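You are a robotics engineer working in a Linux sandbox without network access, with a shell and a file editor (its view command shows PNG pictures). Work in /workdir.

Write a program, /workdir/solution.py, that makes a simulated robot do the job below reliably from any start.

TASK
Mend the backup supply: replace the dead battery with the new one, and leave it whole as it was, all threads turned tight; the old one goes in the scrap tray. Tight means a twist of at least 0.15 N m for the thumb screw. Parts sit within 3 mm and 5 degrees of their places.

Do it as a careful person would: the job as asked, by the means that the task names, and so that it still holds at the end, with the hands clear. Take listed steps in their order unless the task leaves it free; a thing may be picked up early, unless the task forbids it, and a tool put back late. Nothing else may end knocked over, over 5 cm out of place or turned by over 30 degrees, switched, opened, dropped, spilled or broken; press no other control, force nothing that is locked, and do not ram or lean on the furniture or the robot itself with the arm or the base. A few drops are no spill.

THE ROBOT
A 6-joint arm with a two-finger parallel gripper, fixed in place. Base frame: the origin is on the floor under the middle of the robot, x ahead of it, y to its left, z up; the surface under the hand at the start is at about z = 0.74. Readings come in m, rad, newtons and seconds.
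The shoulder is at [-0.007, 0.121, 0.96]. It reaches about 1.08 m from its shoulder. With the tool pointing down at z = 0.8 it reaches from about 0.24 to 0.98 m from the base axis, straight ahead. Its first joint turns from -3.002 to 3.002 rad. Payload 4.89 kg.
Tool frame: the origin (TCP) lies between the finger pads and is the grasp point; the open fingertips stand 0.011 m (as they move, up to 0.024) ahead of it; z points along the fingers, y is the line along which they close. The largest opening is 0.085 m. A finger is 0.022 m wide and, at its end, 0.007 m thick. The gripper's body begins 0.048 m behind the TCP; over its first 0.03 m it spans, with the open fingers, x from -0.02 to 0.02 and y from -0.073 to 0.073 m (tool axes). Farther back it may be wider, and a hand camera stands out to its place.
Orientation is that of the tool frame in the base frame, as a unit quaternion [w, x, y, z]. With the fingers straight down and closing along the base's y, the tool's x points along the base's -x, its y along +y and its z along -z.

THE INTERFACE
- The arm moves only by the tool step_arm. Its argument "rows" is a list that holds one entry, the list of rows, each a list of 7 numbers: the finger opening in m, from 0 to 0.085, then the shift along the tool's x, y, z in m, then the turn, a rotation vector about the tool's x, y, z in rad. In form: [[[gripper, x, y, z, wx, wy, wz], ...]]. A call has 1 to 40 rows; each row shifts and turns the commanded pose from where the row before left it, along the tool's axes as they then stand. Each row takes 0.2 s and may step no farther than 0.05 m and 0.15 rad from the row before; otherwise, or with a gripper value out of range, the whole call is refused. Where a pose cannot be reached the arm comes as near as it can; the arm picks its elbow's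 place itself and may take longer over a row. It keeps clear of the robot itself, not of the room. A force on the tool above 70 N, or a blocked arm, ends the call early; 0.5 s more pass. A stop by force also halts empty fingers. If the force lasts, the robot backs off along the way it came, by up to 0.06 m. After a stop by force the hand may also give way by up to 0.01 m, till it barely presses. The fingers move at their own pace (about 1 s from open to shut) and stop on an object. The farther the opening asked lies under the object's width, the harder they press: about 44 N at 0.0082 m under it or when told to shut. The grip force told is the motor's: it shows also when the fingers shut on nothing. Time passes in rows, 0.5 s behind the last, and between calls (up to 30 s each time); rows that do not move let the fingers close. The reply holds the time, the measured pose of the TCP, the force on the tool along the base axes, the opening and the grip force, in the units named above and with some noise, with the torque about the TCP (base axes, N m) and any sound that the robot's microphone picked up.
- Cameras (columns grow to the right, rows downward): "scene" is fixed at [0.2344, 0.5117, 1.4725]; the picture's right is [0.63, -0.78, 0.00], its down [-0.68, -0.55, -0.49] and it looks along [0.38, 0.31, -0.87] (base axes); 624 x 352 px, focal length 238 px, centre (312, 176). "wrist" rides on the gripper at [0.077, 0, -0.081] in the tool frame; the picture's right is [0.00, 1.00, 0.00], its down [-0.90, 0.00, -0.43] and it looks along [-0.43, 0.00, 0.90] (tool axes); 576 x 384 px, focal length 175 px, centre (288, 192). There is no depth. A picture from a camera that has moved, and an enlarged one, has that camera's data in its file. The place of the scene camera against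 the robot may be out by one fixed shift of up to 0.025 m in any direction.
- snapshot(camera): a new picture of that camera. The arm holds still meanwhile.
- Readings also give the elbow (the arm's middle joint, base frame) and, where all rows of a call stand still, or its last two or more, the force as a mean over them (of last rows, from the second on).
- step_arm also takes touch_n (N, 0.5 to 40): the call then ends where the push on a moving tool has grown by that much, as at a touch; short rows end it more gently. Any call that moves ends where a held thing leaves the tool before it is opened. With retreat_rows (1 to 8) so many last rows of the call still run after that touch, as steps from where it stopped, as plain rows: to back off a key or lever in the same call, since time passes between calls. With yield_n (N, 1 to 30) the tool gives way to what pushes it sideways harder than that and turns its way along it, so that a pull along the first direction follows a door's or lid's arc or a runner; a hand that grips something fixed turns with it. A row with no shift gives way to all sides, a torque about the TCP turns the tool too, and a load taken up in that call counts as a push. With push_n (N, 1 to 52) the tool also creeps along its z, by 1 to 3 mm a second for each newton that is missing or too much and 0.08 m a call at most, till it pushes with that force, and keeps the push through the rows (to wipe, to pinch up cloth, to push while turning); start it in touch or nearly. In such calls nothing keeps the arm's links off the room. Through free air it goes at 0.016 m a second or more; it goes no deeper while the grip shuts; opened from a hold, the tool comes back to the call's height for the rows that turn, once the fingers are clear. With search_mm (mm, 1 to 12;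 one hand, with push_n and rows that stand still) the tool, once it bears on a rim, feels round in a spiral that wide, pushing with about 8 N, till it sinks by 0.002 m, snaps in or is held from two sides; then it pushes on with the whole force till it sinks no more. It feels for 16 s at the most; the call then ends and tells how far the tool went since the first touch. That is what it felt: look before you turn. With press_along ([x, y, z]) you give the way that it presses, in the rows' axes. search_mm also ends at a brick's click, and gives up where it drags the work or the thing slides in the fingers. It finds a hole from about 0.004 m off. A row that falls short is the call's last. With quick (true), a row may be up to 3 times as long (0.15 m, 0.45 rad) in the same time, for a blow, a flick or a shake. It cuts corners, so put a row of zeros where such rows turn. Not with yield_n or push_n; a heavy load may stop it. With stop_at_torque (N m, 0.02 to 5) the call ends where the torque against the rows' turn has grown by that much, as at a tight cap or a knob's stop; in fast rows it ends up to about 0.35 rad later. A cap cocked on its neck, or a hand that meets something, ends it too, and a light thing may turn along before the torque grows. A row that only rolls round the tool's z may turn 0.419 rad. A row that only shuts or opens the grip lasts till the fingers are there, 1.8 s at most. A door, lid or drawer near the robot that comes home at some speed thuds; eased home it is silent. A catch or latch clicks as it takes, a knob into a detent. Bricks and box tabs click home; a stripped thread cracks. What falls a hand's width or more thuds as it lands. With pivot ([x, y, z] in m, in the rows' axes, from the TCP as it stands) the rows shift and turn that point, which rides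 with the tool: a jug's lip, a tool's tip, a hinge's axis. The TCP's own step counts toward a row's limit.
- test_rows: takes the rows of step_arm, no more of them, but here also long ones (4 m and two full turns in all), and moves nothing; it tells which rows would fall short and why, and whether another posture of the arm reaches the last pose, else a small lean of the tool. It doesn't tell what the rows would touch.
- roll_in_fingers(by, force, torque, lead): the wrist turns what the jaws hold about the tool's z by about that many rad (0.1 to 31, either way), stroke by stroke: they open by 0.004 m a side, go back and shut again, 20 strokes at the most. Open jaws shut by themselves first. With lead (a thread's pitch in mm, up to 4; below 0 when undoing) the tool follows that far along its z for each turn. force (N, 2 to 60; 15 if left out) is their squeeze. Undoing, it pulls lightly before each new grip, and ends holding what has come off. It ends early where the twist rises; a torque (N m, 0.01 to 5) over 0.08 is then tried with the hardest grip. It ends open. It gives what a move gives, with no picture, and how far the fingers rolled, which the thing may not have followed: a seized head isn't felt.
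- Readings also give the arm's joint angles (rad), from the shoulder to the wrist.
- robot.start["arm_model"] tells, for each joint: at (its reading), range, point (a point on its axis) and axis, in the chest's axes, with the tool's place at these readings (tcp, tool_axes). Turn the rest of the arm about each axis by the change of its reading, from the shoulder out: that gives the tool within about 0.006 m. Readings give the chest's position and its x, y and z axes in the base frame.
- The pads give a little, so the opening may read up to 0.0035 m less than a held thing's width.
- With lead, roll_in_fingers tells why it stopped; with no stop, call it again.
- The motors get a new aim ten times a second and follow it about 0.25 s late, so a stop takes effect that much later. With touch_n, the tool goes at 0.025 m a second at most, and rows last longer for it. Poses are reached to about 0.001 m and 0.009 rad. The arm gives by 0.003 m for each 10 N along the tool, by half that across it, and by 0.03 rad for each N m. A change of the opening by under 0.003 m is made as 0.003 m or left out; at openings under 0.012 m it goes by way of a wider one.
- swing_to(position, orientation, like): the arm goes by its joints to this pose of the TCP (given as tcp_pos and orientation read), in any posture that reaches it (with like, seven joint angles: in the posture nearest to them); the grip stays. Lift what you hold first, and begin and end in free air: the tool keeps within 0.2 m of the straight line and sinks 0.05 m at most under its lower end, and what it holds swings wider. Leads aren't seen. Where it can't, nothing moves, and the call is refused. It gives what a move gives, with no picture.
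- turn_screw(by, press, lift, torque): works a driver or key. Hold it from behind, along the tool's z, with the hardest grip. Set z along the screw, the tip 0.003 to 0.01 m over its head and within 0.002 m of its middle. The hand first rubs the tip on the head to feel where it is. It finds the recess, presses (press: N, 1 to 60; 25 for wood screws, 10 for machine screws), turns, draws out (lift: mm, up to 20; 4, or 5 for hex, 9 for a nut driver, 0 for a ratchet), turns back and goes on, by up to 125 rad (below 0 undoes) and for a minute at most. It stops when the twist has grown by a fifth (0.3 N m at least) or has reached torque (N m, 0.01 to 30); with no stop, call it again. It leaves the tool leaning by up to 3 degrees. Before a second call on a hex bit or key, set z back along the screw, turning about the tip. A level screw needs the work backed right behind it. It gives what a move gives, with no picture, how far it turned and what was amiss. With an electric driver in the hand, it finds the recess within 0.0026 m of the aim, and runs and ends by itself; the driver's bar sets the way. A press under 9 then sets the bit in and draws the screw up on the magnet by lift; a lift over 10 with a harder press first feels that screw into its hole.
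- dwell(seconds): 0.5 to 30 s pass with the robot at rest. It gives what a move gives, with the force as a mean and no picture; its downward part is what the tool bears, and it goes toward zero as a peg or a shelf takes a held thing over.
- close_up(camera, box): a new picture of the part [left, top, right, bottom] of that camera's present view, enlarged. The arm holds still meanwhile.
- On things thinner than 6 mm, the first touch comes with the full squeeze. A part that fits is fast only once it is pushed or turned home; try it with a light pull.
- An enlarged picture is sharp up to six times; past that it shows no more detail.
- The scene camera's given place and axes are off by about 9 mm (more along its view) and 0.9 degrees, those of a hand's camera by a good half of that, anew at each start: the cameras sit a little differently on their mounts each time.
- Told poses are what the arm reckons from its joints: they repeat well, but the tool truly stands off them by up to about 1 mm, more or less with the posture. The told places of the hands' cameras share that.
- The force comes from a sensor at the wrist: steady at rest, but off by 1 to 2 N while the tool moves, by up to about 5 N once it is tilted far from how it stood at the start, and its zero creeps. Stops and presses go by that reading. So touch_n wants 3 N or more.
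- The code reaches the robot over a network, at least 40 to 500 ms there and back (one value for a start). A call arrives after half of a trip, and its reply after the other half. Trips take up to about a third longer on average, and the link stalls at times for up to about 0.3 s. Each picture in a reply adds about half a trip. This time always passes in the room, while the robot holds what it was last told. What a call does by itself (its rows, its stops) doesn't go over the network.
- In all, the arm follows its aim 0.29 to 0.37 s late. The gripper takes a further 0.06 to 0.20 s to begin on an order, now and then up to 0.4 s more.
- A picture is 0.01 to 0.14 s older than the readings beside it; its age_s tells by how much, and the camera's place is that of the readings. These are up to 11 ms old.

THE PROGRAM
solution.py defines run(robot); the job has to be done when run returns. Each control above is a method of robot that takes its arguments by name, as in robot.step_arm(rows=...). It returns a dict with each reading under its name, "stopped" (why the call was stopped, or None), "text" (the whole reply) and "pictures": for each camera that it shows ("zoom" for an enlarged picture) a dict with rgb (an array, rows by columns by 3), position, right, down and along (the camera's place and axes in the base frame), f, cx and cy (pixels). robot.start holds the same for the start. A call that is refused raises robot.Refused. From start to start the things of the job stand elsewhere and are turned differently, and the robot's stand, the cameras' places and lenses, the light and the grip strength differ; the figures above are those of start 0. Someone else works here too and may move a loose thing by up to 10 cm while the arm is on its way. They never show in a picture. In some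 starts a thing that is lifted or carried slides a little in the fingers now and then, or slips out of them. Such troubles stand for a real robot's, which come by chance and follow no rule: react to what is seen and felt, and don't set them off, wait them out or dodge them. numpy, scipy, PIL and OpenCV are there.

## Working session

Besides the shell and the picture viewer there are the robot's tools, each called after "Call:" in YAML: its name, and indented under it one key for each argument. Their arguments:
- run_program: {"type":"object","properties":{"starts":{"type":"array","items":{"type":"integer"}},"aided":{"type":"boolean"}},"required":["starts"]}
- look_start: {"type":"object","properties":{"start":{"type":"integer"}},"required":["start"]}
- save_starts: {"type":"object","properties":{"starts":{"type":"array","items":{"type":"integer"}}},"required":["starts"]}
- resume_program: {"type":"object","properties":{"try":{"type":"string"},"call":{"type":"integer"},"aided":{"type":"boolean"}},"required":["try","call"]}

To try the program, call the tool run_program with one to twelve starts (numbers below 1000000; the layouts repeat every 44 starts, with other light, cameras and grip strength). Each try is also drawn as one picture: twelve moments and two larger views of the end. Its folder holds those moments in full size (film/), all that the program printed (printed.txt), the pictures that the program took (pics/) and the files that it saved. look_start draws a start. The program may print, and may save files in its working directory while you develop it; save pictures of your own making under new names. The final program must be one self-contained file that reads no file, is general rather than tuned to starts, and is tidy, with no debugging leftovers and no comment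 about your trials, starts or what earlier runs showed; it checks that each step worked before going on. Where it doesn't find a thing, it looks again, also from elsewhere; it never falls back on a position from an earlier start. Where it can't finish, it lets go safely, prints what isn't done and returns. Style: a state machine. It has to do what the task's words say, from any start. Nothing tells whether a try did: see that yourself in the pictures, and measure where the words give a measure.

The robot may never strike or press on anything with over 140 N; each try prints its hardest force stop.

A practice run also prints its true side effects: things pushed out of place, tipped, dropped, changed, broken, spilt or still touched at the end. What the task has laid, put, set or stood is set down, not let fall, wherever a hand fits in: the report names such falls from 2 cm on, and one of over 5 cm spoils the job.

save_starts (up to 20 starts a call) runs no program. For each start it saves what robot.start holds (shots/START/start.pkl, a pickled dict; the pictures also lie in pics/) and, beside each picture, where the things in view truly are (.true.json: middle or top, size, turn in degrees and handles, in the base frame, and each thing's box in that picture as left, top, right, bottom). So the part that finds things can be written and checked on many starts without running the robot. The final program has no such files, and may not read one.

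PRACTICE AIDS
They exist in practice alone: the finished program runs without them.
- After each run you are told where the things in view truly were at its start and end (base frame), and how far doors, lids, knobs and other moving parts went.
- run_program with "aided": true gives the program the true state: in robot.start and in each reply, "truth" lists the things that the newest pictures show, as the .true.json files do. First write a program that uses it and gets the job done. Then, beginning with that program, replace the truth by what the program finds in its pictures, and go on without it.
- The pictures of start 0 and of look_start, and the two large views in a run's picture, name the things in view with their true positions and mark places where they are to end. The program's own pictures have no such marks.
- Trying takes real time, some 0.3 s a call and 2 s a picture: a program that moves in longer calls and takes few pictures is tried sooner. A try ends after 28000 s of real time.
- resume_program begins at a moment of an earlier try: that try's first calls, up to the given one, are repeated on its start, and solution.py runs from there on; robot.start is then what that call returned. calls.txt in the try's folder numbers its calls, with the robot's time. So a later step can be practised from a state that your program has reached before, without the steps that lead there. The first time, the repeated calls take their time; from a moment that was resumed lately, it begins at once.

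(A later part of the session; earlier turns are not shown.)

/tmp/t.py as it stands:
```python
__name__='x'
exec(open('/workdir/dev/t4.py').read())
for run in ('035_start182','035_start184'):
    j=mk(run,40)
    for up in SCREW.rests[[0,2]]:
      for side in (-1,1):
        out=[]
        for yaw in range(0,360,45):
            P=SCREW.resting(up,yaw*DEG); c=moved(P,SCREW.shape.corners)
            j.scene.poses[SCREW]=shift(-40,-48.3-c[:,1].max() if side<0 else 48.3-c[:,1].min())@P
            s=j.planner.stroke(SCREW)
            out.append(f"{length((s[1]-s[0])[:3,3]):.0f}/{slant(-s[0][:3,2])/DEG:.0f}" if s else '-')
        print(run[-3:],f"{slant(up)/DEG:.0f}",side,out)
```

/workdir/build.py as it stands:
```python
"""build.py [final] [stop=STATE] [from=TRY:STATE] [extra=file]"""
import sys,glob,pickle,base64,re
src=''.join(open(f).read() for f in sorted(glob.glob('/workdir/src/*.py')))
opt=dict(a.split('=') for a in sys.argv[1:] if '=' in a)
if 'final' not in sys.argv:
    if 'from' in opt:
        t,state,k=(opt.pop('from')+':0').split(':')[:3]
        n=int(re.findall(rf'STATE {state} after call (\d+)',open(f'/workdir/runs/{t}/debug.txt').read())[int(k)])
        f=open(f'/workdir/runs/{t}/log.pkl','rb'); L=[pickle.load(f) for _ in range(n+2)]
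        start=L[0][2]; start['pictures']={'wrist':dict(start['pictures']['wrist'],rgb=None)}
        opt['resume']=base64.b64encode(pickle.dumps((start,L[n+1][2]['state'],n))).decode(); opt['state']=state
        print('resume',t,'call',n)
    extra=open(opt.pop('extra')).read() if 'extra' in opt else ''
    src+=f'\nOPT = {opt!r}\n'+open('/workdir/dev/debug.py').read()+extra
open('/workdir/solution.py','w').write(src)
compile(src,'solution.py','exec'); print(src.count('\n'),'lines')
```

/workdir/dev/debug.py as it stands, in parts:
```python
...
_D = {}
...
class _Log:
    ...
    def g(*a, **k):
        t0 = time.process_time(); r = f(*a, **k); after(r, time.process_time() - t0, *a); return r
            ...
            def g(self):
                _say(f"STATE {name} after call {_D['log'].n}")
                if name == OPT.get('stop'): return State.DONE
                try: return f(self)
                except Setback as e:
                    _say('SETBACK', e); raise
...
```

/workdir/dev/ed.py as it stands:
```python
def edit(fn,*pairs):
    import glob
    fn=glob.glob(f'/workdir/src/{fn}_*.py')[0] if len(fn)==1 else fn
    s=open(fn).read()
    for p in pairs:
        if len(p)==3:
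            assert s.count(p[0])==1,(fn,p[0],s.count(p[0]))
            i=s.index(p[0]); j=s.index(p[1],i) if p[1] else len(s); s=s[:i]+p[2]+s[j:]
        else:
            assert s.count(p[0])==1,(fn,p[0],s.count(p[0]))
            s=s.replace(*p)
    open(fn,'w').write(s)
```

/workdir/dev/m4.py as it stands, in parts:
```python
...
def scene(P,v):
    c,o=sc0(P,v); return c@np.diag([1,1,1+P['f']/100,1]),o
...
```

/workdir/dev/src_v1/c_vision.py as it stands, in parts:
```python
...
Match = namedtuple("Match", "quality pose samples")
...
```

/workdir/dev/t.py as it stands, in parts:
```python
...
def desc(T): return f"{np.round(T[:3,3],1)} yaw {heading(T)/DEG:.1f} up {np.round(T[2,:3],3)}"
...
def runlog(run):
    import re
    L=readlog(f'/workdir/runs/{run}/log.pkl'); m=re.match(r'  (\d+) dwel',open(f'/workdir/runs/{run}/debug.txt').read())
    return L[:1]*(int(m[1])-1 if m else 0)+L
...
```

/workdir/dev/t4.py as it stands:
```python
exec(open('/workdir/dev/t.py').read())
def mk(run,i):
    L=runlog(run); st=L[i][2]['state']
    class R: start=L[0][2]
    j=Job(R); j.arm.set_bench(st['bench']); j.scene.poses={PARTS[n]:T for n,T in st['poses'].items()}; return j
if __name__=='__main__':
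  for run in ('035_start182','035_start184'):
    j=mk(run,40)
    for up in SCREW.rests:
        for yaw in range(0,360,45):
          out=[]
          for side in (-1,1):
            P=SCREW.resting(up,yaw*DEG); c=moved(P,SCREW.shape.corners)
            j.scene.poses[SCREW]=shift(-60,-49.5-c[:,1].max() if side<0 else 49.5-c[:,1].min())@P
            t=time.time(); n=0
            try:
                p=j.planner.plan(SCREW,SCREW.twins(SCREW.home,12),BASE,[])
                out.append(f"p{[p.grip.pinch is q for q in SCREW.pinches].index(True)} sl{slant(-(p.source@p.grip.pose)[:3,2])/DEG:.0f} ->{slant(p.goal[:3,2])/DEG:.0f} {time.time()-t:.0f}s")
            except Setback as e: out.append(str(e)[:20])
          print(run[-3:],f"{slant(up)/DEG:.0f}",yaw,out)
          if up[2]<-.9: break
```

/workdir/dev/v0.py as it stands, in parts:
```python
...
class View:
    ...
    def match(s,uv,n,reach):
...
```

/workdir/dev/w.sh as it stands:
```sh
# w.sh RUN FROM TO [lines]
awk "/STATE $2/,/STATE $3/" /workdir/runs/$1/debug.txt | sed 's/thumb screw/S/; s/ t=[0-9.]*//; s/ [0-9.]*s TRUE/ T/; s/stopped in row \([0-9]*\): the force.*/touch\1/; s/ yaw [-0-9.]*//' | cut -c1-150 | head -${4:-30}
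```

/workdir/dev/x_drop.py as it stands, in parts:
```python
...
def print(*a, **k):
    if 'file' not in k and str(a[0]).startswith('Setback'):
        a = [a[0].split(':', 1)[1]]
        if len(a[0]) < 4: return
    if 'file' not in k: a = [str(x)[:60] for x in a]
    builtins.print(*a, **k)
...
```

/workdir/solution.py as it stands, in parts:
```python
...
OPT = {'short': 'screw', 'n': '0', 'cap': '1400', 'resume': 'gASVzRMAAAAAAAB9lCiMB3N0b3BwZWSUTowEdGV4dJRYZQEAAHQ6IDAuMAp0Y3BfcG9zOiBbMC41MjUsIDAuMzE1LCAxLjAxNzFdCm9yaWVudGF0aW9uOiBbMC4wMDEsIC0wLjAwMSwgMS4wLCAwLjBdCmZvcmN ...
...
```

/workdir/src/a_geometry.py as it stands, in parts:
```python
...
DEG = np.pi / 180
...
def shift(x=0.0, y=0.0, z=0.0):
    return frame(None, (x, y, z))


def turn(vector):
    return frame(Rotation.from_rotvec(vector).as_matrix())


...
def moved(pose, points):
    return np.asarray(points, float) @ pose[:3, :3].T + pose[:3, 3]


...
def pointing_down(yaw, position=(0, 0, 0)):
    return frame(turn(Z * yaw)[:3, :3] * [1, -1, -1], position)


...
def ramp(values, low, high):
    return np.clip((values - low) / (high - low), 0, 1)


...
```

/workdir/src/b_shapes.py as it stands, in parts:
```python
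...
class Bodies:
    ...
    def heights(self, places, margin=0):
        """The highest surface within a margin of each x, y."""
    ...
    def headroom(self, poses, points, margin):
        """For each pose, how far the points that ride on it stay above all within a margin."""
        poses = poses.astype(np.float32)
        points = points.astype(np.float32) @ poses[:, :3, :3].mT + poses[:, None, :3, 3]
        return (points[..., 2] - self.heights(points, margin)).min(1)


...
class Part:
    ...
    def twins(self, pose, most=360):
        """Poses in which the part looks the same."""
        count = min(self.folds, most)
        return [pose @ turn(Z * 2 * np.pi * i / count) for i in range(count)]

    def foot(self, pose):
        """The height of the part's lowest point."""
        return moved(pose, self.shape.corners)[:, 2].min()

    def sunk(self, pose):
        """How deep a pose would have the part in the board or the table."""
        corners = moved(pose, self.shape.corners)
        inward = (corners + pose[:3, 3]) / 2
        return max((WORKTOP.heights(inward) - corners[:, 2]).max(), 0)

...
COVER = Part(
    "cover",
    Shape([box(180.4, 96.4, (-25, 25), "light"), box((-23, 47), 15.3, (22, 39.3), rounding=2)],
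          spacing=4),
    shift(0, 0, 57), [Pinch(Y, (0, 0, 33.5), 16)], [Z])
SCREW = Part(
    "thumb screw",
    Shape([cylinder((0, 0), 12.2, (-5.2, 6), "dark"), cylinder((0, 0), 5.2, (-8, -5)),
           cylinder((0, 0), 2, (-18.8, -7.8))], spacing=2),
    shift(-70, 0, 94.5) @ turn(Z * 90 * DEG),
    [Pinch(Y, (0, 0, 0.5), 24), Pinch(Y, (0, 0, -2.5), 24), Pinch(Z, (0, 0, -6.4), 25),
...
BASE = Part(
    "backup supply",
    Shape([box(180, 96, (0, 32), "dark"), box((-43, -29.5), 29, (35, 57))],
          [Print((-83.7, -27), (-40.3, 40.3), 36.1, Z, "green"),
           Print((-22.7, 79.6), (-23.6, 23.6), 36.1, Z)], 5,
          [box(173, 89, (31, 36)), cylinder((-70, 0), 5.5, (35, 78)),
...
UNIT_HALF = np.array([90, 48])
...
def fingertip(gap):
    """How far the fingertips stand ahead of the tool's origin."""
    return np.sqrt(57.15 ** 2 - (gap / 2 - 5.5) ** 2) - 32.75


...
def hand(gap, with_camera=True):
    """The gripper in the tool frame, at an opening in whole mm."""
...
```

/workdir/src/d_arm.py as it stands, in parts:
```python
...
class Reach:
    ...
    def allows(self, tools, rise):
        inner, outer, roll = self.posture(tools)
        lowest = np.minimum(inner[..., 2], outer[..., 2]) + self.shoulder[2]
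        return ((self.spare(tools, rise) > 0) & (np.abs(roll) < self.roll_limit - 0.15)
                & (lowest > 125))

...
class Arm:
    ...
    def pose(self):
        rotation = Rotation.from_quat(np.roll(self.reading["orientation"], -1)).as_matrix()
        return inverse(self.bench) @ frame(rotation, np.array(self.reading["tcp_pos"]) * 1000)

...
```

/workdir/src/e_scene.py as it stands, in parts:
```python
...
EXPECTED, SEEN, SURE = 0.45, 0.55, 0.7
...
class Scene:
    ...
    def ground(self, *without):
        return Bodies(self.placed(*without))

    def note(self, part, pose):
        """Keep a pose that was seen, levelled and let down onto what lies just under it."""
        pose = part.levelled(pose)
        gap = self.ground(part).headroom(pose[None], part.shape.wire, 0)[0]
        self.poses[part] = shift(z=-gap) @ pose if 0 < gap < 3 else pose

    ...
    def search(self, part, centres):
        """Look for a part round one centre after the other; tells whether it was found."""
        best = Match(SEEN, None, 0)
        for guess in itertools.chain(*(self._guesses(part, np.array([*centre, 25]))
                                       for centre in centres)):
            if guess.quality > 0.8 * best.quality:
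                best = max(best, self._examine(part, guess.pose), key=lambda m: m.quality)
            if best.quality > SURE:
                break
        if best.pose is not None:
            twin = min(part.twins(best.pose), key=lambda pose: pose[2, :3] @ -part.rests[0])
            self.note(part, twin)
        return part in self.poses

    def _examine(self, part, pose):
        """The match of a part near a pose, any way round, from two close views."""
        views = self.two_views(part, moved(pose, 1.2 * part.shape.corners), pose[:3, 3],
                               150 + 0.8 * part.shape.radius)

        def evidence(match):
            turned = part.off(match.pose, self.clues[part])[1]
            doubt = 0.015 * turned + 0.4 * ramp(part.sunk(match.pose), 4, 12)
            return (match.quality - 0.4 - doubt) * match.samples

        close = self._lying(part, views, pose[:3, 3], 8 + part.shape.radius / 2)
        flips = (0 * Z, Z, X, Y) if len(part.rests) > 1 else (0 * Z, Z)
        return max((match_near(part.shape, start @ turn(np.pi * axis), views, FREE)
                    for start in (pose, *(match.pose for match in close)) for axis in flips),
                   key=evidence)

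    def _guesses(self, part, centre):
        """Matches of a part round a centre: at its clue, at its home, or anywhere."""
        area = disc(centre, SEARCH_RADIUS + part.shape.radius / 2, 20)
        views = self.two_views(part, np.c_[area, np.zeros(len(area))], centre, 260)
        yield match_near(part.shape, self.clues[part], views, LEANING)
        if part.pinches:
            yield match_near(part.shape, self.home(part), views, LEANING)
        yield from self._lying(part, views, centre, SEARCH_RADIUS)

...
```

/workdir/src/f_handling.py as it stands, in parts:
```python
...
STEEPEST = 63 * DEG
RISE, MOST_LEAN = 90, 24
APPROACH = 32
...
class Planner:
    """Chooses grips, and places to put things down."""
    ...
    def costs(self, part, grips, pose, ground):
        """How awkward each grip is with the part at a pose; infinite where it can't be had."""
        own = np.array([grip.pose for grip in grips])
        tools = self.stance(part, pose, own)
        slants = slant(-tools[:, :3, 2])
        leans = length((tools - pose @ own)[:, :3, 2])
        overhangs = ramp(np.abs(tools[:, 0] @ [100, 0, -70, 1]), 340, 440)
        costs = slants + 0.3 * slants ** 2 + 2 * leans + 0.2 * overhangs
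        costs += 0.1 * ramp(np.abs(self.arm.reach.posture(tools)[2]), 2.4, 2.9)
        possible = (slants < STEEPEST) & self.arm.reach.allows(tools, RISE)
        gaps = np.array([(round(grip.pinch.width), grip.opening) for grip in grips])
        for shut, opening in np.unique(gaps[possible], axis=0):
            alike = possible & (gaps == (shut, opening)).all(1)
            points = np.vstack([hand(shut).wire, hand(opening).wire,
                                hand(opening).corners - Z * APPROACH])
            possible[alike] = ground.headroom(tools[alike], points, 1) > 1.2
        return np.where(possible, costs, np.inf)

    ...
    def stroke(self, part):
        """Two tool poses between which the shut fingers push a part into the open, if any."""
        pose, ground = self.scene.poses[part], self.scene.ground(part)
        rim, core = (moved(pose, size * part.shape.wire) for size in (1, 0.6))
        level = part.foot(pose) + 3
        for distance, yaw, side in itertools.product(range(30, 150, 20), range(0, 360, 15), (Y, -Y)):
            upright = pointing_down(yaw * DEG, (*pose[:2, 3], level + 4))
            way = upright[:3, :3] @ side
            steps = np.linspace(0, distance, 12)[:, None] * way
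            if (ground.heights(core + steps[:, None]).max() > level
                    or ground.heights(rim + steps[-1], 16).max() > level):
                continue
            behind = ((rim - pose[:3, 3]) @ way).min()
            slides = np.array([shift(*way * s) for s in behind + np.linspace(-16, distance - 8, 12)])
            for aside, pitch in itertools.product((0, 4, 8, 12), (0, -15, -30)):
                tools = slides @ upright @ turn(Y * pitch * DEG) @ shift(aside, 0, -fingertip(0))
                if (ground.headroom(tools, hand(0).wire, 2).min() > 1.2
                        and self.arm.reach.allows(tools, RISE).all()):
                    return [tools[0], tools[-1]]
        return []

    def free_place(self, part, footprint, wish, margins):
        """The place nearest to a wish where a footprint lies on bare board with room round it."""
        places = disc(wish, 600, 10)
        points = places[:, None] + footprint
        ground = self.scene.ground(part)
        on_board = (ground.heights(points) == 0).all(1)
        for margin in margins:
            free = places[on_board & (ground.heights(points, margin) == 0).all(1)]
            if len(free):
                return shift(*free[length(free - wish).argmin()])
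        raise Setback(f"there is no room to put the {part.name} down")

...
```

Call:
resume_program:
  try: "037_start191"
  call: 111
  aided: true

```text
start 191: the program ran to its end; ended at 703 s after 61 calls; force stops 0; side effects: none; picture: runs/038_start191/film.png
truly, at the start (base frame, m): new battery middle [0.926, 0.441, 0.781], turned -38.0 degrees; supply cover middle [0.601, 0.566, 0.816], turned -45.0 degrees; thumb screw middle [0.552, 0.615, 0.835], turned -45.0 degrees; ups scrap top [0.484, 0.795, 0.756], turned -45.0 degrees; backup supply unit middle [0.601, 0.566, 0.791], turned -45.0 degrees; grey job board middle [0.608, 0.573, 0.746], turned -45.0 degrees
truly, at the end (base frame, m): new battery middle [0.926, 0.441, 0.781], turned -38.0 degrees; supply cover middle [0.601, 0.566, 0.817], turned -45.0 degrees; thumb screw middle [0.525, 0.553, 0.764], turned -50.0 degrees; ups scrap top [0.484, 0.796, 0.756], turned -45.0 degrees; backup supply unit middle [0.601, 0.566, 0.791], turned -45.0 degrees; grey job board middle [0.608, 0.573, 0.746], turned -45.0 degrees; scrap tray middle [0.484, 0.796, 0.767], turned -45.0 degrees; backup supply leaflet middle [0.792, 0.788, 0.873], turned -47.0 degrees
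 the fingers cannot get at the thumb screw.
 the fingers cannot get at the thumb screw.
 the fingers cannot get at the thumb screw.
 the fingers cannot get at the thumb screw.
 the fingers cannot get at the thumb screw.
 the fingers cannot get at the thumb screw.
Not done: set the thumb screw on its thread; tighten the thu
```

```bash
cd /workdir && cat > /tmp/e.py <<'EOF'
exec(open('dev/ed.py').read())
edit('f',('''        for distance, yaw, side in''','''    def free_place(self''','''        for span, yaw, side in itertools.product(range(30, 150, 20), range(0, 360, 15), (Y, -Y)):
            upright = pointing_down(yaw * DEG, (*pose[:2, 3], level + 5))
            way = upright[:3, :3] @ side
            steps = np.linspace(0, span, 12)[:, None] * way
            if (ground.heights(core + steps[:, None]).max() > level
                    or ground.heights(rim + steps[-1], 16).max() > level):
                continue
            behind = ((rim - pose[:3, 3]) @ way).min()
            tips = [shift(*way * s) for s in behind + np.linspace(-16, span - 8, 12)] @ upright
            for aside, pitch in itertools.product((0, 4, 8, 12), (0, -15, -30)):
                tools = tips @ shift(aside) @ turn(Y * pitch * DEG) @ shift(z=-fingertip(0))
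                if (ground.headroom(tools, hand(0).wire, 2).min() > 1.2
                        and self.arm.reach.allows(tools, RISE).all()):
                    return [tools[0], tools[-1]]
        return []

'''))
EOF
python /tmp/e.py;  python /tmp/t.py; python build.py from=037_start191:FIT_SCREW:1 extra=dev/x_drop.py short=screw n=0 cap=1400
```

```text
182 54 -1 ['78/30', '78/30', '78/30', '78/15', '78/30', '78/30', '78/30', '78/30']
182 54 1 ['-', '-', '-', '-', '-', '-', '-', '-']
182 90 -1 ['78/30', '78/30', '58/30', '78/30', '78/30', '78/30', '98/15', '78/30']
182 90 1 ['-', '-', '-', '-', '-', '-', '-', '-']
184 54 -1 ['78/30', '78/30', '78/30', '78/30', '78/30', '78/30', '78/30', '78/30']
184 54 1 ['-', '-', '-', '-', '-', '-', '-', '-']
184 90 -1 ['78/30', '78/30', '78/30', '78/15', '78/30', '78/30', '98/15', '78/30']
184 90 1 ['-', '-', '-', '-', '-', '-', '-', '-']
resume 037_start191 call 111
1925 lines
```

Call:
resume_program:
  try: "037_start191"
  call: 111
  aided: true

```text
start 191: the program ran to its end; ended at 694 s after 61 calls; force stops 0; side effects: none; picture: runs/039_start191/film.png
truly, at the start (base frame, m): new battery middle [0.926, 0.441, 0.781], turned -38.0 degrees; supply cover middle [0.601, 0.566, 0.816], turned -45.0 degrees; thumb screw middle [0.552, 0.615, 0.835], turned -45.0 degrees; ups scrap top [0.484, 0.795, 0.756], turned -45.0 degrees; backup supply unit middle [0.601, 0.566, 0.791], turned -45.0 degrees; grey job board middle [0.608, 0.573, 0.746], turned -45.0 degrees
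truly, at the end (base frame, m): new battery middle [0.926, 0.441, 0.781], turned -38.0 degrees; supply cover middle [0.601, 0.566, 0.817], turned -45.0 degrees; thumb screw middle [0.525, 0.553, 0.764], turned -50.0 degrees; ups scrap top [0.484, 0.796, 0.756], turned -45.0 degrees; backup supply unit middle [0.601, 0.566, 0.791], turned -45.0 degrees; grey job board middle [0.608, 0.573, 0.746], turned -45.0 degrees; scrap tray middle [0.484, 0.796, 0.767], turned -45.0 degrees; backup supply leaflet middle [0.792, 0.788, 0.873], turned -47.0 degrees
 the fingers cannot get at the thumb screw.
 the fingers cannot get at the thumb screw.
 the fingers cannot get at the thumb screw.
 the fingers cannot get at the thumb screw.
 the fingers cannot get at the thumb screw.
 the fingers cannot get at the thumb screw.
Not done: set the thumb screw on its thread; tighten the thu
```

```bash
cd /workdir && cat > /tmp/t5.py <<'EOF'
__name__='x'
exec(open('/workdir/dev/t4.py').read())
j=mk('037_start191',121); L=runlog('037_start191'); P=L[121][2]['state']['clues']['thumb screw']
print(desc(P), {p.name:desc(T) for p,T in j.scene.poses.items() if p in (BASE,COVER)})
j.scene.poses[SCREW]=P; g=j.scene.ground(SCREW)
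print(SCREW.foot(P), j.planner.stroke(SCREW))
core=moved(P,.6*SCREW.shape.wire); print(core[:,1].max(), g.heights(core).max(), [(y,g.heights(np.array([-44.,y]))) for y in range(-53,-46)])
for yaw in (255,270,285):
  for aside in (0,4,8,12):
    for pitch in (-15,-30):
        t=pointing_down(yaw*DEG,(*P[:2,3],8.6))@shift(aside)@turn(Y*pitch*DEG)@shift(z=-fingertip(0))
        print(yaw,aside,pitch,t[:3,3],g.headroom(t[None],hand(0).wire,2),j.arm.reach.allows(t,RISE)) if yaw==270 else 0
EOF
python /tmp/t5.py
```

```text
[-43.6 -55.2  12.8] yaw 0.4 up [1. 0. 0.] {'backup supply': '[-0.1 -0.3  0. ] yaw 0.2 up [0. 0. 1.]', 'cover': '[-0.1 -0.3 57. ] yaw 0.2 up [0. 0. 1.]'}
0.6061767804162113 []
-43.84178297181778 82.0 [(-53, np.float32(0.0)), (-52, np.float32(0.0)), (-51, np.float32(0.0)), (-50, np.float32(0.0)), (-49, np.float32(82.0)), (-48, np.float32(82.0)), (-47, np.float32(82.0))]
270 0 -15 [-43.59 -61.43  31.91] [-71.5] True
270 0 -30 [-43.59 -67.25  29.5 ] [-69.73] True
270 4 -15 [-43.59 -65.43  31.91] [-70.55] True
270 4 -30 [-43.59 -71.25  29.5 ] [-67.9] True
270 8 -15 [-43.59 -69.43  31.91] [5.75] True
270 8 -30 [-43.59 -75.25  29.5 ] [3.1] True
270 12 -15 [-43.59 -73.43  31.91] [5.75] True
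270 12 -30 [-43.59 -79.25  29.5 ] [3.1] True
```

```bash
cd /workdir && cat > /tmp/e.py <<'EOF'
exec(open('dev/ed.py').read())
edit('e',("ramp(part.sunk(match.pose), 4, 12)","ramp(self._overlap(part, match.pose), 4, 12)"),
('''    def _guesses(self''','''    def _overlap(self, part, pose):
        """How deep a pose would have a part in the worktop or, outside the unit, in anything."""
        if np.all(np.abs(pose - self.poses.get(BASE, pose))[:2, 3] < UNIT_HALF):
            return part.sunk(pose)
        distances = self.ground(part).distances(moved(pose, part.shape.corners))
        return max(part.sunk(pose), -distances.min())

    def _guesses(self'''))
EOF
python /tmp/e.py; cat >> dev/x_drop.py <<'EOF'
if 'sweep' in OPT:
    _pk = Planner.pickups
    def _pk2(self, *a):
        if 'swept' not in _D: _D['swept'] = 1; print('ways', len(list(_pk(self, *a)))); return []
        return _pk(self, *a)
    Planner.pickups = _pk2
EOF
python build.py from=037_start191:FIT_SCREW:1 extra=dev/x_drop.py short=screw n=0 cap=1400 sweep=1
```

```text
resume 037_start191 call 111
1938 lines
```

Call:
resume_program:
  try: "037_start191"
  call: 111
  aided: true

```text
start 191: the program ran to its end; ended at 1410 s after 159 calls; force stops 0; side effects: none; picture: runs/040_start191/film.png
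truly, at the start (base frame, m): new battery middle [0.926, 0.441, 0.781], turned -38.0 degrees; supply cover middle [0.601, 0.566, 0.816], turned -45.0 degrees; thumb screw middle [0.552, 0.615, 0.835], turned -45.0 degrees; ups scrap top [0.484, 0.795, 0.756], turned -45.0 degrees; backup supply unit middle [0.601, 0.566, 0.791], turned -45.0 degrees; grey job board middle [0.608, 0.573, 0.746], turned -45.0 degrees
truly, at the end (base frame, m): new battery middle [0.926, 0.441, 0.781], turned -38.0 degrees; supply cover middle [0.601, 0.566, 0.817], turned -45.0 degrees; thumb screw middle [0.517, 0.562, 0.764], turned -50.0 degrees; ups scrap top [0.484, 0.796, 0.756], turned -45.0 degrees; backup supply unit middle [0.601, 0.566, 0.791], turned -45.0 degrees; grey job board middle [0.608, 0.573, 0.746], turned -45.0 degrees
ways 8
TIME CAP
```

```bash
cd /workdir; awk '/^SEE.*x2/{k=$2; q=substr($6,3); if(k!=last&&last){print best}; if(k!=last||q>bq){bq=q;best=$0}; last=k; next} /T10|PLAN|SETB/{print}' runs/040_start191/debug.txt | sed 's/thumb screw/S/; s/ [0-9.]*s TRUE/ T/; s/ yaw [-0-9.]*//; s/ d(.*) a([^)]*)//' | cut -c1-170 | awk '!/q=0\.[0-3]/' | head -30; grep -B2 -A2 T10 runs/040_start191/debug.txt | cut -c1-200
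```

```text
SEE 121 S x2 q=0.75 (-43.7 -55.3 12.6) y-5.0 u(95.7 29.1 -0.1) T (-44.7 -63.9 11.3) tilt 90
SEE 129 S x2 q=0.79 (-43.9 -55.6 13.5) y-5.5 u(94.5 32.8 -0.4) T (-44.7 -63.9 11.3) tilt 90
  213 step34T10 t=1069.6 (-38.7 -70.7 36.9) y-89.8 u(-26.3 -0.2 -96.5) F(0.8 0.4 1.4) gap=0.0/25.8 stopped in row 17: the force on the tool changed by as much as was aske
SEE 218 S x2 q=0.54 (-56.2 -56 13.8) y-176.0 u(97.3 22.5 4.4) T (-56.7 -63.2 11.3) tilt 90
SEE 222 S x2 q=0.73 (-55.9 -54.3 12.7) y173.6 u(99.9 -4.8 0.1) T (-56.7 -63.2 11.3) tilt 90
SEE 226 S x2 q=0.77 (-56.1 -54.6 13.5) y-7.2 u(98 19.9 -0.7) T (-56.7 -63.2 11.3) tilt 90
SEE 230 S x2 q=0.63 (-56.2 -55.5 13.1) y175.6 u(97.1 23.8 0.1) T (-56.7 -63.2 11.3) tilt 90
SEE 234 S x2 q=0.76 (-56.1 -54.6 13.2) y-5.9 u(97.6 21.7 -0.4) T (-56.7 -63.2 11.3) tilt 90
SEE 238 S x2 q=0.79 (-56.1 -54.4 13) y-5.9 u(97.8 21 -0.3) T (-56.7 -63.2 11.3) tilt 90
SEE 247 S x2 q=0.43 (-55.5 -55.4 12.8) y-105.0 u(99.8 1.5 6.2) T (-56.7 -63.2 11.3) tilt 90
SEE 253 S x2 q=0.57 (-55.5 -55 11.6) y128.4 u(100 1 -1.1) T (-56.7 -63.2 11.3) tilt 90
SEE 257 S x2 q=0.73 (-56 -54.1 12.1) y-11.1 u(-100 0.7 0.1) T (-56.7 -63.2 11.3) tilt 90
SEE 261 S x2 q=0.47 (-242.3 24.4 -8.3) y-17.9 u(-97 -22.9 -8.1) T (-56.7 -63.2 11.3) tilt 90
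SEE 211 thumb screw x2 q=0.00 (-69.8 -0.5 94.5) y90.2 u(0 0) d(0 0 0) a(0 0 0) 0.3s TRUE (-44.7 -63.9 11.3) yaw -5.0 tilt 90
  212 step18 t=1065.3 (-15 -70 64.4) y-89.8 u(-26 -0.1 -96.6) F(0.4 0.6 0.2) gap=0.0/25.6
  213 step34T10 t=1069.6 (-38.7 -70.7 36.9) y-89.8 u(-26.3 -0.2 -96.5) F(0.8 0.4 1.4) gap=0.0/25.8 stopped in row 17: the force on the tool changed by as much as was asked; the commanded pose now lies
  214 step7 t=1072.0 (-38.8 -70.8 101.1) y-89.8 u(-26.3 -0.2 -96.5) F(0.6 0.8 -0.4) gap=0.0/25.6
  215 step8 t=1074.6 (-83.6 -82.8 202.7) y-89.8 u(-28.1 -0.1 -96) F(0.1 0.5 0.2) gap=85.3/0.1
```

```bash
cd /workdir && cat > /tmp/e.py <<'EOF'
exec(open('dev/ed.py').read())
edit('e',('''        """Look for a part round one centre after''','''    def _examine''','''        """Look for a part round one centre after the other; tells whether it was found.

        The more places have shown nothing better, the sooner a middling match is taken.
        """
        best = Match(SEEN, None, 0)
        guesses = ((rank, guess) for rank, centre in enumerate(centres)
                   for guess in self._guesses(part, np.array([*centre, 25])))
        for rank, guess in guesses:
            if guess.quality > 0.8 * best.quality:
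                best = max(best, self._examine(part, guess.pose), key=lambda m: m.quality)
            if best.quality > max(SURE - 0.025 * rank, SEEN):
                break
        if best.pose is not None:
            self.note(part, max(part.twins(best.pose), key=lambda p: p[2, :3] @ part.rests[0]))
        return part in self.poses

'''))
EOF
python /tmp/e.py; python build.py from=037_start191:FIT_SCREW:1 extra=dev/x_drop.py short=screw n=0 cap=1400
```

```text
resume 037_start191 call 111
1941 lines
```

Call:
resume_program:
  try: "037_start191"
  call: 111
  aided: true

```text
start 191: the program ran to its end; ended at 912 s after 89 calls; force stops 0; side effects: none; picture: runs/041_start191/film.png
truly, at the start (base frame, m): new battery middle [0.926, 0.441, 0.781], turned -38.0 degrees; supply cover middle [0.601, 0.566, 0.816], turned -45.0 degrees; thumb screw middle [0.552, 0.615, 0.835], turned -45.0 degrees; ups scrap top [0.484, 0.795, 0.756], turned -45.0 degrees; backup supply unit middle [0.601, 0.566, 0.791], turned -45.0 degrees; grey job board middle [0.608, 0.573, 0.746], turned -45.0 degrees
truly, at the end (base frame, m): new battery middle [0.926, 0.441, 0.781], turned -38.0 degrees; supply cover middle [0.601, 0.566, 0.817], turned -45.0 degrees; thumb screw middle [0.551, 0.615, 0.835], turned 140.0 degrees; ups scrap top [0.484, 0.796, 0.756], turned -45.0 degrees; backup supply unit middle [0.601, 0.566, 0.791], turned -45.0 degrees; grey job board middle [0.608, 0.573, 0.746], turned -45.0 degrees; scrap tray middle [0.484, 0.796, 0.767], turned -45.0 degrees; backup supply leaflet middle [0.792, 0.788, 0.873], turned -47.0 degrees
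The supply is mended.
```

```bash
cd /workdir && python build.py extra=dev/x_drop.py n=2 cap=2000 seed=5
```

```text
1941 lines
```

Call:
run_program:
  starts: [193,194,195,196,197,198,199,200]
  aided: true

```text
start 193: the program ran to its end; ended at 1050 s after 307 calls; force stops 0; side effects: none; picture: runs/042_start193/film.png
truly, at the start (base frame, m): new battery middle [0.838, 0.48, 0.781], turned 66.0 degrees; supply cover middle [0.601, 0.566, 0.816], turned -45.0 degrees; thumb screw middle [0.552, 0.615, 0.835], turned -45.0 degrees; ups scrap top [0.484, 0.795, 0.756], turned -45.0 degrees
truly, at the end (base frame, m): supply cover middle [0.601, 0.565, 0.817], turned -45.0 degrees; thumb screw middle [0.551, 0.615, 0.835], turned 168.0 degrees; dead battery middle [0.497, 0.783, 0.785], turned -45.0 degrees; ups scrap top [0.484, 0.795, 0.756], turned -45.0 degrees; backup supply unit middle [0.601, 0.566, 0.791], turned -45.0 degrees; grey job board middle [0.608, 0.573, 0.746], turned -45.0 degrees; scrap tray middle [0.484, 0.795, 0.767], turned -45.0 degrees; backup supply leaflet middle [0.806, 0.763, 0.873], turned -44.0 degrees
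INJECT cover (-100 -18 113)
INJECT cover (-160 -28 117)
The supply is mended.

start 194: the program ran to its end; ended at 1042 s after 285 calls; force stops 0; side effects: none; picture: runs/042_start194/film.png
truly, at the start (base frame, m): new battery middle [0.73, 0.443, 0.781], turned 29.0 degrees; supply cover middle [0.53, 0.566, 0.816], turned -45.0 degrees; thumb screw middle [0.481, 0.615, 0.835], turned -45.0 degrees; ups scrap top [0.413, 0.796, 0.756], turned -45.0 degrees; blue staff t-shirt middle [0.878, 0.22, 0.784], its own corners (two of the hem, then the upper outer ends) [[0.818, 0.149, 0.743], [0.873, 0.241, 0.742], [0.912, 0.072, 0.752], [0.788, 0.214, 0.741]], the middle of its top edge [0.978, 0.276, 0.745], 12% lying open
truly, at the end (base frame, m): supply cover middle [0.53, 0.566, 0.817], turned -45.0 degrees; thumb screw middle [0.48, 0.615, 0.835], turned -69.0 degrees; dead battery middle [0.413, 0.795, 0.785], turned -45.0 degrees; ups scrap top [0.413, 0.796, 0.756], turned -45.0 degrees; backup supply unit middle [0.53, 0.566, 0.791], turned -45.0 degrees; grey job board middle [0.537, 0.573, 0.746], turned -45.0 degrees; scrap tray middle [0.413, 0.796, 0.767], turned -45.0 degrees; backup supply leaflet middle [0.694, 0.81, 0.873], turned -46.0 degrees
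INJECT thumb screw (-68 -26 116)
INJECT new battery (128 28 85)
The supply is mended.

start 195: the program ran to its end; ended at 1320 s after 334 calls; force stops 0; side effects: none; picture: runs/042_start195/film.png
truly, at the start (base frame, m): new battery middle [0.808, 0.452, 0.781], turned -140.0 degrees; supply cover middle [0.565, 0.531, 0.816], turned -45.0 degrees; thumb screw middle [0.516, 0.58, 0.835], turned -45.0 degrees; ups scrap top [0.449, 0.76, 0.756], turned -45.0 degrees
truly, at the end (base frame, m): supply cover middle [0.566, 0.531, 0.817], turned -45.0 degrees; thumb screw middle [0.516, 0.58, 0.835], turned -113.0 degrees; dead battery middle [0.45, 0.76, 0.785], turned -45.0 degrees; ups scrap top [0.449, 0.76, 0.756], turned -45.0 degrees; backup supply unit middle [0.565, 0.531, 0.791], turned -45.0 degrees; grey job board middle [0.573, 0.538, 0.746], turned -45.0 degrees; scrap tray middle [0.449, 0.76, 0.767], turned -45.0 degrees; backup supply leaflet middle [0.777, 0.738, 0.873], turned -44.0 degrees
INJECT thumb screw (-64 -68 115)
INJECT battery clamp (52 0 94)
 the battery clamp is not in the fingers as it was.
The supply is mended.

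start 196: the program ran to its end; ended at 1129 s after 287 calls; force stops 0; side effects: none; picture: runs/042_start196/film.png
truly, at the start (base frame, m): new battery middle [0.801, 0.325, 0.781], turned -22.0 degrees; supply cover middle [0.566, 0.53, 0.816], turned -45.0 degrees; thumb screw middle [0.516, 0.58, 0.835], turned -45.0 degrees; ups scrap top [0.449, 0.76, 0.756], turned -45.0 degrees; backup supply unit middle [0.566, 0.53, 0.791], turned -45.0 degrees; scrap tray middle [0.449, 0.76, 0.767], turned -45.0 degrees; grey job board middle [0.573, 0.537, 0.746], turned -45.0 degrees
truly, at the end (base frame, m): supply cover middle [0.566, 0.531, 0.817], turned -45.0 degrees; thumb screw middle [0.516, 0.58, 0.835], turned -176.0 degrees; dead battery middle [0.45, 0.76, 0.785], turned -45.0 degrees; ups scrap top [0.449, 0.76, 0.756], turned -45.0 degrees; backup supply unit middle [0.566, 0.53, 0.791], turned -45.0 degrees; grey job board middle [0.573, 0.537, 0.746], turned -45.0 degrees; scrap tray middle [0.449, 0.76, 0.767], turned -45.0 degrees; backup supply leaflet middle [0.79, 0.712, 0.873], turned -46.0 degrees
INJECT terminal link (21 -96 51)
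INJECT new battery (51 2 90)
The supply is mended.

start 197: the program ran to its end; ended at 1382 s after 349 calls; force stops 0; side effects: none; picture: runs/042_start197/film.png
truly, at the start (base frame, m): new battery middle [0.794, 0.287, 0.781], turned -48.0 degrees; supply cover middle [0.53, 0.495, 0.816], turned -45.0 degrees; thumb screw middle [0.481, 0.545, 0.835], turned -45.0 degrees; ups scrap top [0.413, 0.725, 0.756], turned -45.0 degrees; blue staff t-shirt middle [0.878, 0.15, 0.784], its own corners (two of the hem, then the upper outer ends) [[0.818, 0.078, 0.743], [0.873, 0.17, 0.742], [0.913, 0.002, 0.752], [0.788, 0.143, 0.741]], the middle of its top edge [0.979, 0.205, 0.745], 12% lying open; backup supply unit middle [0.53, 0.495, 0.791], turned -45.0 degrees; grey job board middle [0.537, 0.502, 0.746], turned -45.0 degrees
truly, at the end (base frame, m): supply cover middle [0.53, 0.495, 0.817], turned -45.0 degrees; thumb screw middle [0.48, 0.545, 0.835], turned -178.0 degrees; dead battery middle [0.414, 0.725, 0.785], turned -45.0 degrees; ups scrap top [0.413, 0.725, 0.756], turned -45.0 degrees; backup supply unit middle [0.53, 0.495, 0.791], turned -45.0 degrees; grey job board middle [0.537, 0.502, 0.746], turned -45.0 degrees; scrap tray middle [0.413, 0.725, 0.767], turned -45.0 degrees; backup supply leaflet middle [0.752, 0.675, 0.873], turned -45.0 degrees
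INJECT dead battery (-143 50 102)
 the place for the dead battery does not take it.
INJECT battery clamp (59 -17 93)
 the hand did not get where it should: out of reach.
The supply is mended.

start 198: the program ran to its end; ended at 1132 s after 291 calls; force stops 0; side effects: none; picture: runs/042_start198/film.png
truly, at the start (base frame, m): new battery middle [0.752, 0.286, 0.781], turned -178.0 degrees; supply cover middle [0.53, 0.495, 0.816], turned -45.0 degrees; thumb screw middle [0.481, 0.544, 0.835], turned -45.0 degrees; ups scrap top [0.414, 0.725, 0.756], turned -45.0 degrees; backup supply unit middle [0.53, 0.495, 0.791], turned -45.0 degrees; scrap tray middle [0.414, 0.725, 0.767], turned -45.0 degrees; grey job board middle [0.537, 0.502, 0.746], turned -45.0 degrees
truly, at the end (base frame, m): supply cover middle [0.531, 0.495, 0.817], turned -45.0 degrees; thumb screw middle [0.481, 0.545, 0.835], turned -132.0 degrees; dead battery middle [0.416, 0.725, 0.785], turned -45.0 degrees; ups scrap top [0.414, 0.725, 0.756], turned -45.0 degrees; backup supply unit middle [0.53, 0.495, 0.791], turned -45.0 degrees; grey job board middle [0.538, 0.502, 0.746], turned -45.0 degrees; scrap tray middle [0.414, 0.725, 0.767], turned -45.0 degrees; backup supply leaflet middle [0.727, 0.712, 0.873], turned -44.0 degrees
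INJECT battery clamp (93 -88 79)
INJECT cover (-114 -20 112)
The supply is mended.

start 199: the program ran to its end; ended at 1200 s after 316 calls; force stops 0; side effects: none; picture: runs/042_start199/film.png
truly, at the start (base frame, m): new battery middle [0.672, 0.458, 0.781], turned -177.0 degrees; supply cover middle [0.424, 0.53, 0.816], turned -45.0 degrees; thumb screw middle [0.375, 0.58, 0.835], turned -45.0 degrees; ups scrap top [0.308, 0.76, 0.756], turned -45.0 degrees; backup supply unit middle [0.424, 0.53, 0.791], turned -45.0 degrees; grey job board middle [0.431, 0.537, 0.746], turned -45.0 degrees
truly, at the end (base frame, m): supply cover middle [0.424, 0.53, 0.817], turned -45.0 degrees; thumb screw middle [0.374, 0.579, 0.835], turned 18.0 degrees; dead battery middle [0.308, 0.761, 0.785], turned -45.0 degrees; ups scrap top [0.308, 0.76, 0.756], turned -45.0 degrees; backup supply unit middle [0.424, 0.53, 0.791], turned -45.0 degrees; grey job board middle [0.431, 0.537, 0.746], turned -45.0 degrees; scrap tray middle [0.308, 0.76, 0.767], turned -45.0 degrees; backup supply leaflet middle [0.62, 0.74, 0.873], turned -45.0 degrees
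INJECT cover (-160 -29 118)
INJECT thumb screw (-67 -54 115)
The supply is mended.

start 200: the program ran to its end; ended at 1073 s after 312 calls; force stops 0; side effects: none; picture: runs/042_start200/film.png
truly, at the start (base frame, m): new battery middle [0.825, 0.38, 0.781], turned -11.0 degrees; supply cover middle [0.636, 0.531, 0.816], turned -45.0 degrees; thumb screw middle [0.587, 0.58, 0.835], turned -45.0 degrees; ups scrap top [0.519, 0.76, 0.756], turned -45.0 degrees
truly, at the end (base frame, m): supply cover middle [0.636, 0.531, 0.817], turned -45.0 degrees; thumb screw middle [0.586, 0.58, 0.835], turned -115.0 degrees; dead battery middle [0.519, 0.76, 0.785], turned -45.0 degrees; ups scrap top [0.519, 0.76, 0.756], turned -45.0 degrees; backup supply unit middle [0.636, 0.531, 0.791], turned -45.0 degrees; grey job board middle [0.643, 0.538, 0.746], turned -45.0 degrees; scrap tray middle [0.519, 0.76, 0.767], turned -45.0 degrees; backup supply leaflet middle [0.853, 0.734, 0.873], turned -45.0 degrees
INJECT thumb screw (-69 -11 117)
 the hand did not get where it should: stopped in row 9: the
INJECT terminal link (17 -88 59)
The supply is mended.
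```

```bash
cd /workdir; c(){ sed 's/ t=[0-9.]*//; s/; the commanded.*//; s/ [0-9.]*s TRUE/ T/' | cut -c1-190; }; grep -B5 'SETBACK the place' runs/042_start197/debug.txt | c; echo; grep -B6 'SETBACK the hand' runs/042_start197/debug.txt | c; echo; grep -B5 'SETBACK the hand' runs/042_start200/debug.txt | c; echo; grep 'PLAN dead' runs/042_start193/debug.txt | c; for r in runs/042_*; do grep -o 'F([^)]*)' $r/debug.txt | tr -d 'F()' | awk '{m=sqrt($1*$1+$2*$2+$3*$3); if(m>M)M=m} END{printf "%.0f ", M}'; done
```

```text
  162 step4T5 (215.2 -76.6 59) y135.1 u(-34.7 0.9 -93.8) F(-0.6 -0.6 -5.5) gap=42.9/28.3
  163 step13T7 (216.1 -76.8 56.1) y135.2 u(-34.3 0.5 -93.9) F(-0.5 0.6 -2.9) gap=42.9/28.9 stopped in row 8: the force on the tool changed by as much as was asked
  164 step3 (216 -76.7 56) y135.1 u(-35.1 0.8 -93.6) F(-1.1 -0.1 -0.2) gap=61.6/0.1
  165 step4 (207.9 -69.6 86) y135.1 u(-35.1 0.8 -93.6) F(-1.3 0.6 -0.5) gap=61.6/0.1
SEE 166 dead battery x1 q=0.92 (219.7 -79.6 26.8) y135.3 u(0.6 -0.2) d(-0.3 0.4 0.1) a(0.3 -0.2 0.1) T (218.6 -79.3 28.3) yaw 135.0 tilt 0
SETBACK the place for the dead battery does not take it

  256 step4T5 (219.9 -53 30.6) y-95.7 u(86.3 -5.2 -50.2) F(-3.2 -0.1 -0.2) gap=63.8/28.8
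  257 step13T7 (220.1 -52.9 25.8) y-95.4 u(86.4 -4.9 -50.1) F(-3 0.1 1.4) gap=63.8/28.8 stopped in row 10: the force on the tool changed by as much as was asked
  258 step3 (220.1 -52.9 25.8) y-95.4 u(86.4 -4.7 -50) F(-3.3 0.4 -0.1) gap=82.5/0.0
  259 step4 (219.2 -34.7 36.6) y-95.5 u(86.4 -4.8 -50.2) F(-3 0.5 0.1) gap=82.5/0.1 out of reach, approached as far as the arm can: row 3 (row 3: joint 3 at its end (1 is at the shoulder); s
SEE 260 battery clamp x1 q=0.59 (221.9 -64.7 20.9) y-0.9 u(0.3 0.1) d(1 3.5 -2.2) a(-9.6 3.1 -0.9) T (221.5 -65.2 16.3) yaw -91.0 tilt 0
  261 step16 (219 -36.1 78.7) y-95.5 u(86 -5 -50.8) F(-2.8 0.1 -0.3) gap=85.1/0.0 out of reach, approached as far as the arm can: row 2 (row 2: joint 3 at its end (1 is at the shoulder); sho
SETBACK the hand did not get where it should: out of reach

  87 step3 (-0.4 -0.3 108.9) y-0.1 u(0.1 0.2) F(0.7 0.7 0.5) gap=16.0/35.8
  88 step9T30 (-0.6 0 122.8) y-0.1 u(0.1 0.2) F(0.4 0.4 -2.1) gap=16.0/35.7
SEE 89 cover x1 q=0.86 (-0.7 -0.7 70.9) y-0.0 u(-0.4 -0.4) d(0 -0.6 0) a(-0.1 0.2 0.1) T (0.3 0.1 77.3) yaw -0.0 tilt 0
  90 step14 (-160.3 -28.3 169.6) y18.0 u(0.8 0) F(0.8 0 -2.1) gap=16.0/35.6
  91 step11 (-230 -64.8 115.8) y-0.1 u(0.4 -0.6) F(0 -0.3 0.2) gap=1.3/0.1 stopped in row 9: the held thing left the tool
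SETBACK the hand did not get where it should: stopped in row 9: the held thing left the tool

PLAN dead battery grip (-3 0 30.6) y-0.0 u(0 0) open 61 goal (-227.6 79.6 30) y0.2 u(0 0) 0.8s
6 6 11 7 7 5 7 7 
```

```bash
cd /workdir; c(){ sed 's/ t=[0-9.]*//; s/; the commanded.*//; s/ [0-9.]*s TRUE/ T/; s/stopped in row \([0-9]*\): the force.*/touch\1/' | cut -c1-170; }; grep -B17 'SETBACK the place' runs/042_start197/debug.txt | head -10 | c; grep -A5 'SETBACK the hand' runs/042_start197/debug.txt | c; python - <<'EOF'
exec(open('/workdir/dev/t.py').read())
L=runlog('042_start197')
for i in (258,259,261,262): print([l for l in L[i][2]['text'].split('\n') if 'reach' in l or 'joint angles' in l])
print(L[0][2]['arm_model']['range'])
EOF
```

```text
  150 step12T5 (-141.2 39.1 75.2) y-1.5 u(46.4 0.3 -88.6) F(-1.2 0.6 -0.2) gap=61.2/0.0
  151 step3 (-141.3 39.3 75.4) y-1.5 u(46.4 0.3 -88.6) F(-1.3 1.6 0.5) gap=42.9/29.2
  152 step9T30 (-140.7 39.5 88.8) y-1.5 u(46.4 0.3 -88.6) F(-0.6 0.2 -6) gap=42.9/28.4
SEE 153 dead battery x1 q=0.84 (-120.1 38.8 66.6) y-1.6 u(73.9 0.1 67.4) d(0 -0.1 -0.3) a(0.2 0.1 0.1) T (-122.3 39.3 67.3) yaw -1.0 tilt 48
  154 step12 (-242.8 79.9 74.3) y-0.0 u(-34 0.2 -94) F(0.1 -0.3 -4.8) gap=42.9/28.4
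SEE 155 dead battery x1 q=0.89 (-245.9 79.9 45.3) y0.0 u(0.6 0.3) d(-0.6 0.1 1.2) a(0.1 -0.3 0.1) T (-246 80.9 47.3) yaw 0.0 tilt 0
  156 step2T8 (-242.1 79.8 74) y-0.0 u(-34 0.2 -94) F(0.1 -0.4 -5) gap=42.9/28.9
SEE 157 scrap tray x1 q=0.69 (-255.7 79.5 15.4) y0.0 u(0.2 0.1) d(-10.6 -0.6 0.4) a(0.1 -0.1 0) T (-246 79.5 14.3) yaw 0.0 tilt 0
  158 step35 (218.5 -77.5 69.3) y135.3 u(-34.7 0.3 -93.8) F(-1.5 -0.1 -5.5) gap=42.9/29.1
  159 step2T8 (217.6 -76.9 69.4) y134.8 u(-34.5 0.3 -93.8) F(-1.6 -0.7 -6) gap=42.9/29.2
SETBACK the hand did not get where it should: out of reach
  262 step13 (-1.4 26.1 155.8) y-89.4 u(0.2 0.1) F(-0.3 -0.1 -0.1) gap=85.1/0.0
  263 step2T8 (-1.1 27.8 155.7) y-89.9 u(0.2 0.1) F(-0.6 -0.3 -0.3) gap=85.1/0.0
SEE 264 backup supply x1 q=0.86 (-0.2 -0.5 1) y0.1 u(0 0.2) d(0 0 1) a(0.1 0 0) T (-0.6 -0.2 38.3) yaw 0.0 tilt 0
STATE FIT_CLAMP after call 264
  265 step11 (180.8 -91.4 203.9) y-89.9 u(-27.2 -0.1 -96.2) F(0.1 0.6 0.4) gap=85.1/0.0
['joint angles: [0.396, 1.34, 0.0, 0.417, 0.749, 1.918, -0.155]']
['joint angles: [0.405, 1.517, 0.0, 0.023, 0.531, 1.911, -0.152]', 'out of reach, approached as far as the arm can: row 3 (row 3: joint 3 at its end (1 is at the shoulder); short by 0.011 m and 0.0 rad)']
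['joint angles: [0.405, 1.461, 0.0, 0.028, 0.487, 1.911, -0.152]', 'out of reach, approached as far as the arm can: row 2 (row 2: joint 3 at its end (1 is at the shoulder); short by 0.021 m and 0.0 rad)']
['joint angles: [0.621, 0.597, 0.0, 1.396, 1.993, 1.571, -0.173]']
[[-2.96706, 2.96706], [-1.65806, 1.95477], [0.0, 0.0], [0.03491, 2.86234], [-1.15192, 4.76475], [-2.96706, 2.96706], [-3.05433, 3.05433]]
```

```bash
cd /workdir && cat > /tmp/e.py <<'EOF'
exec(open('dev/ed.py').read())
edit('f',('''        possible = (slants < STEEPEST) & self.arm.reach.allows(tools, RISE)
''','''        possible = ((slants < STEEPEST) & self.arm.reach.allows(tools, RISE)
                    & self.arm.reach.allows(tools @ shift(z=-APPROACH), RISE / 2))
'''))
EOF
python /tmp/e.py; python build.py extra=dev/x_drop.py short=cover pool='COVER' cap=1400 seed=7
```

```text
1942 lines
```

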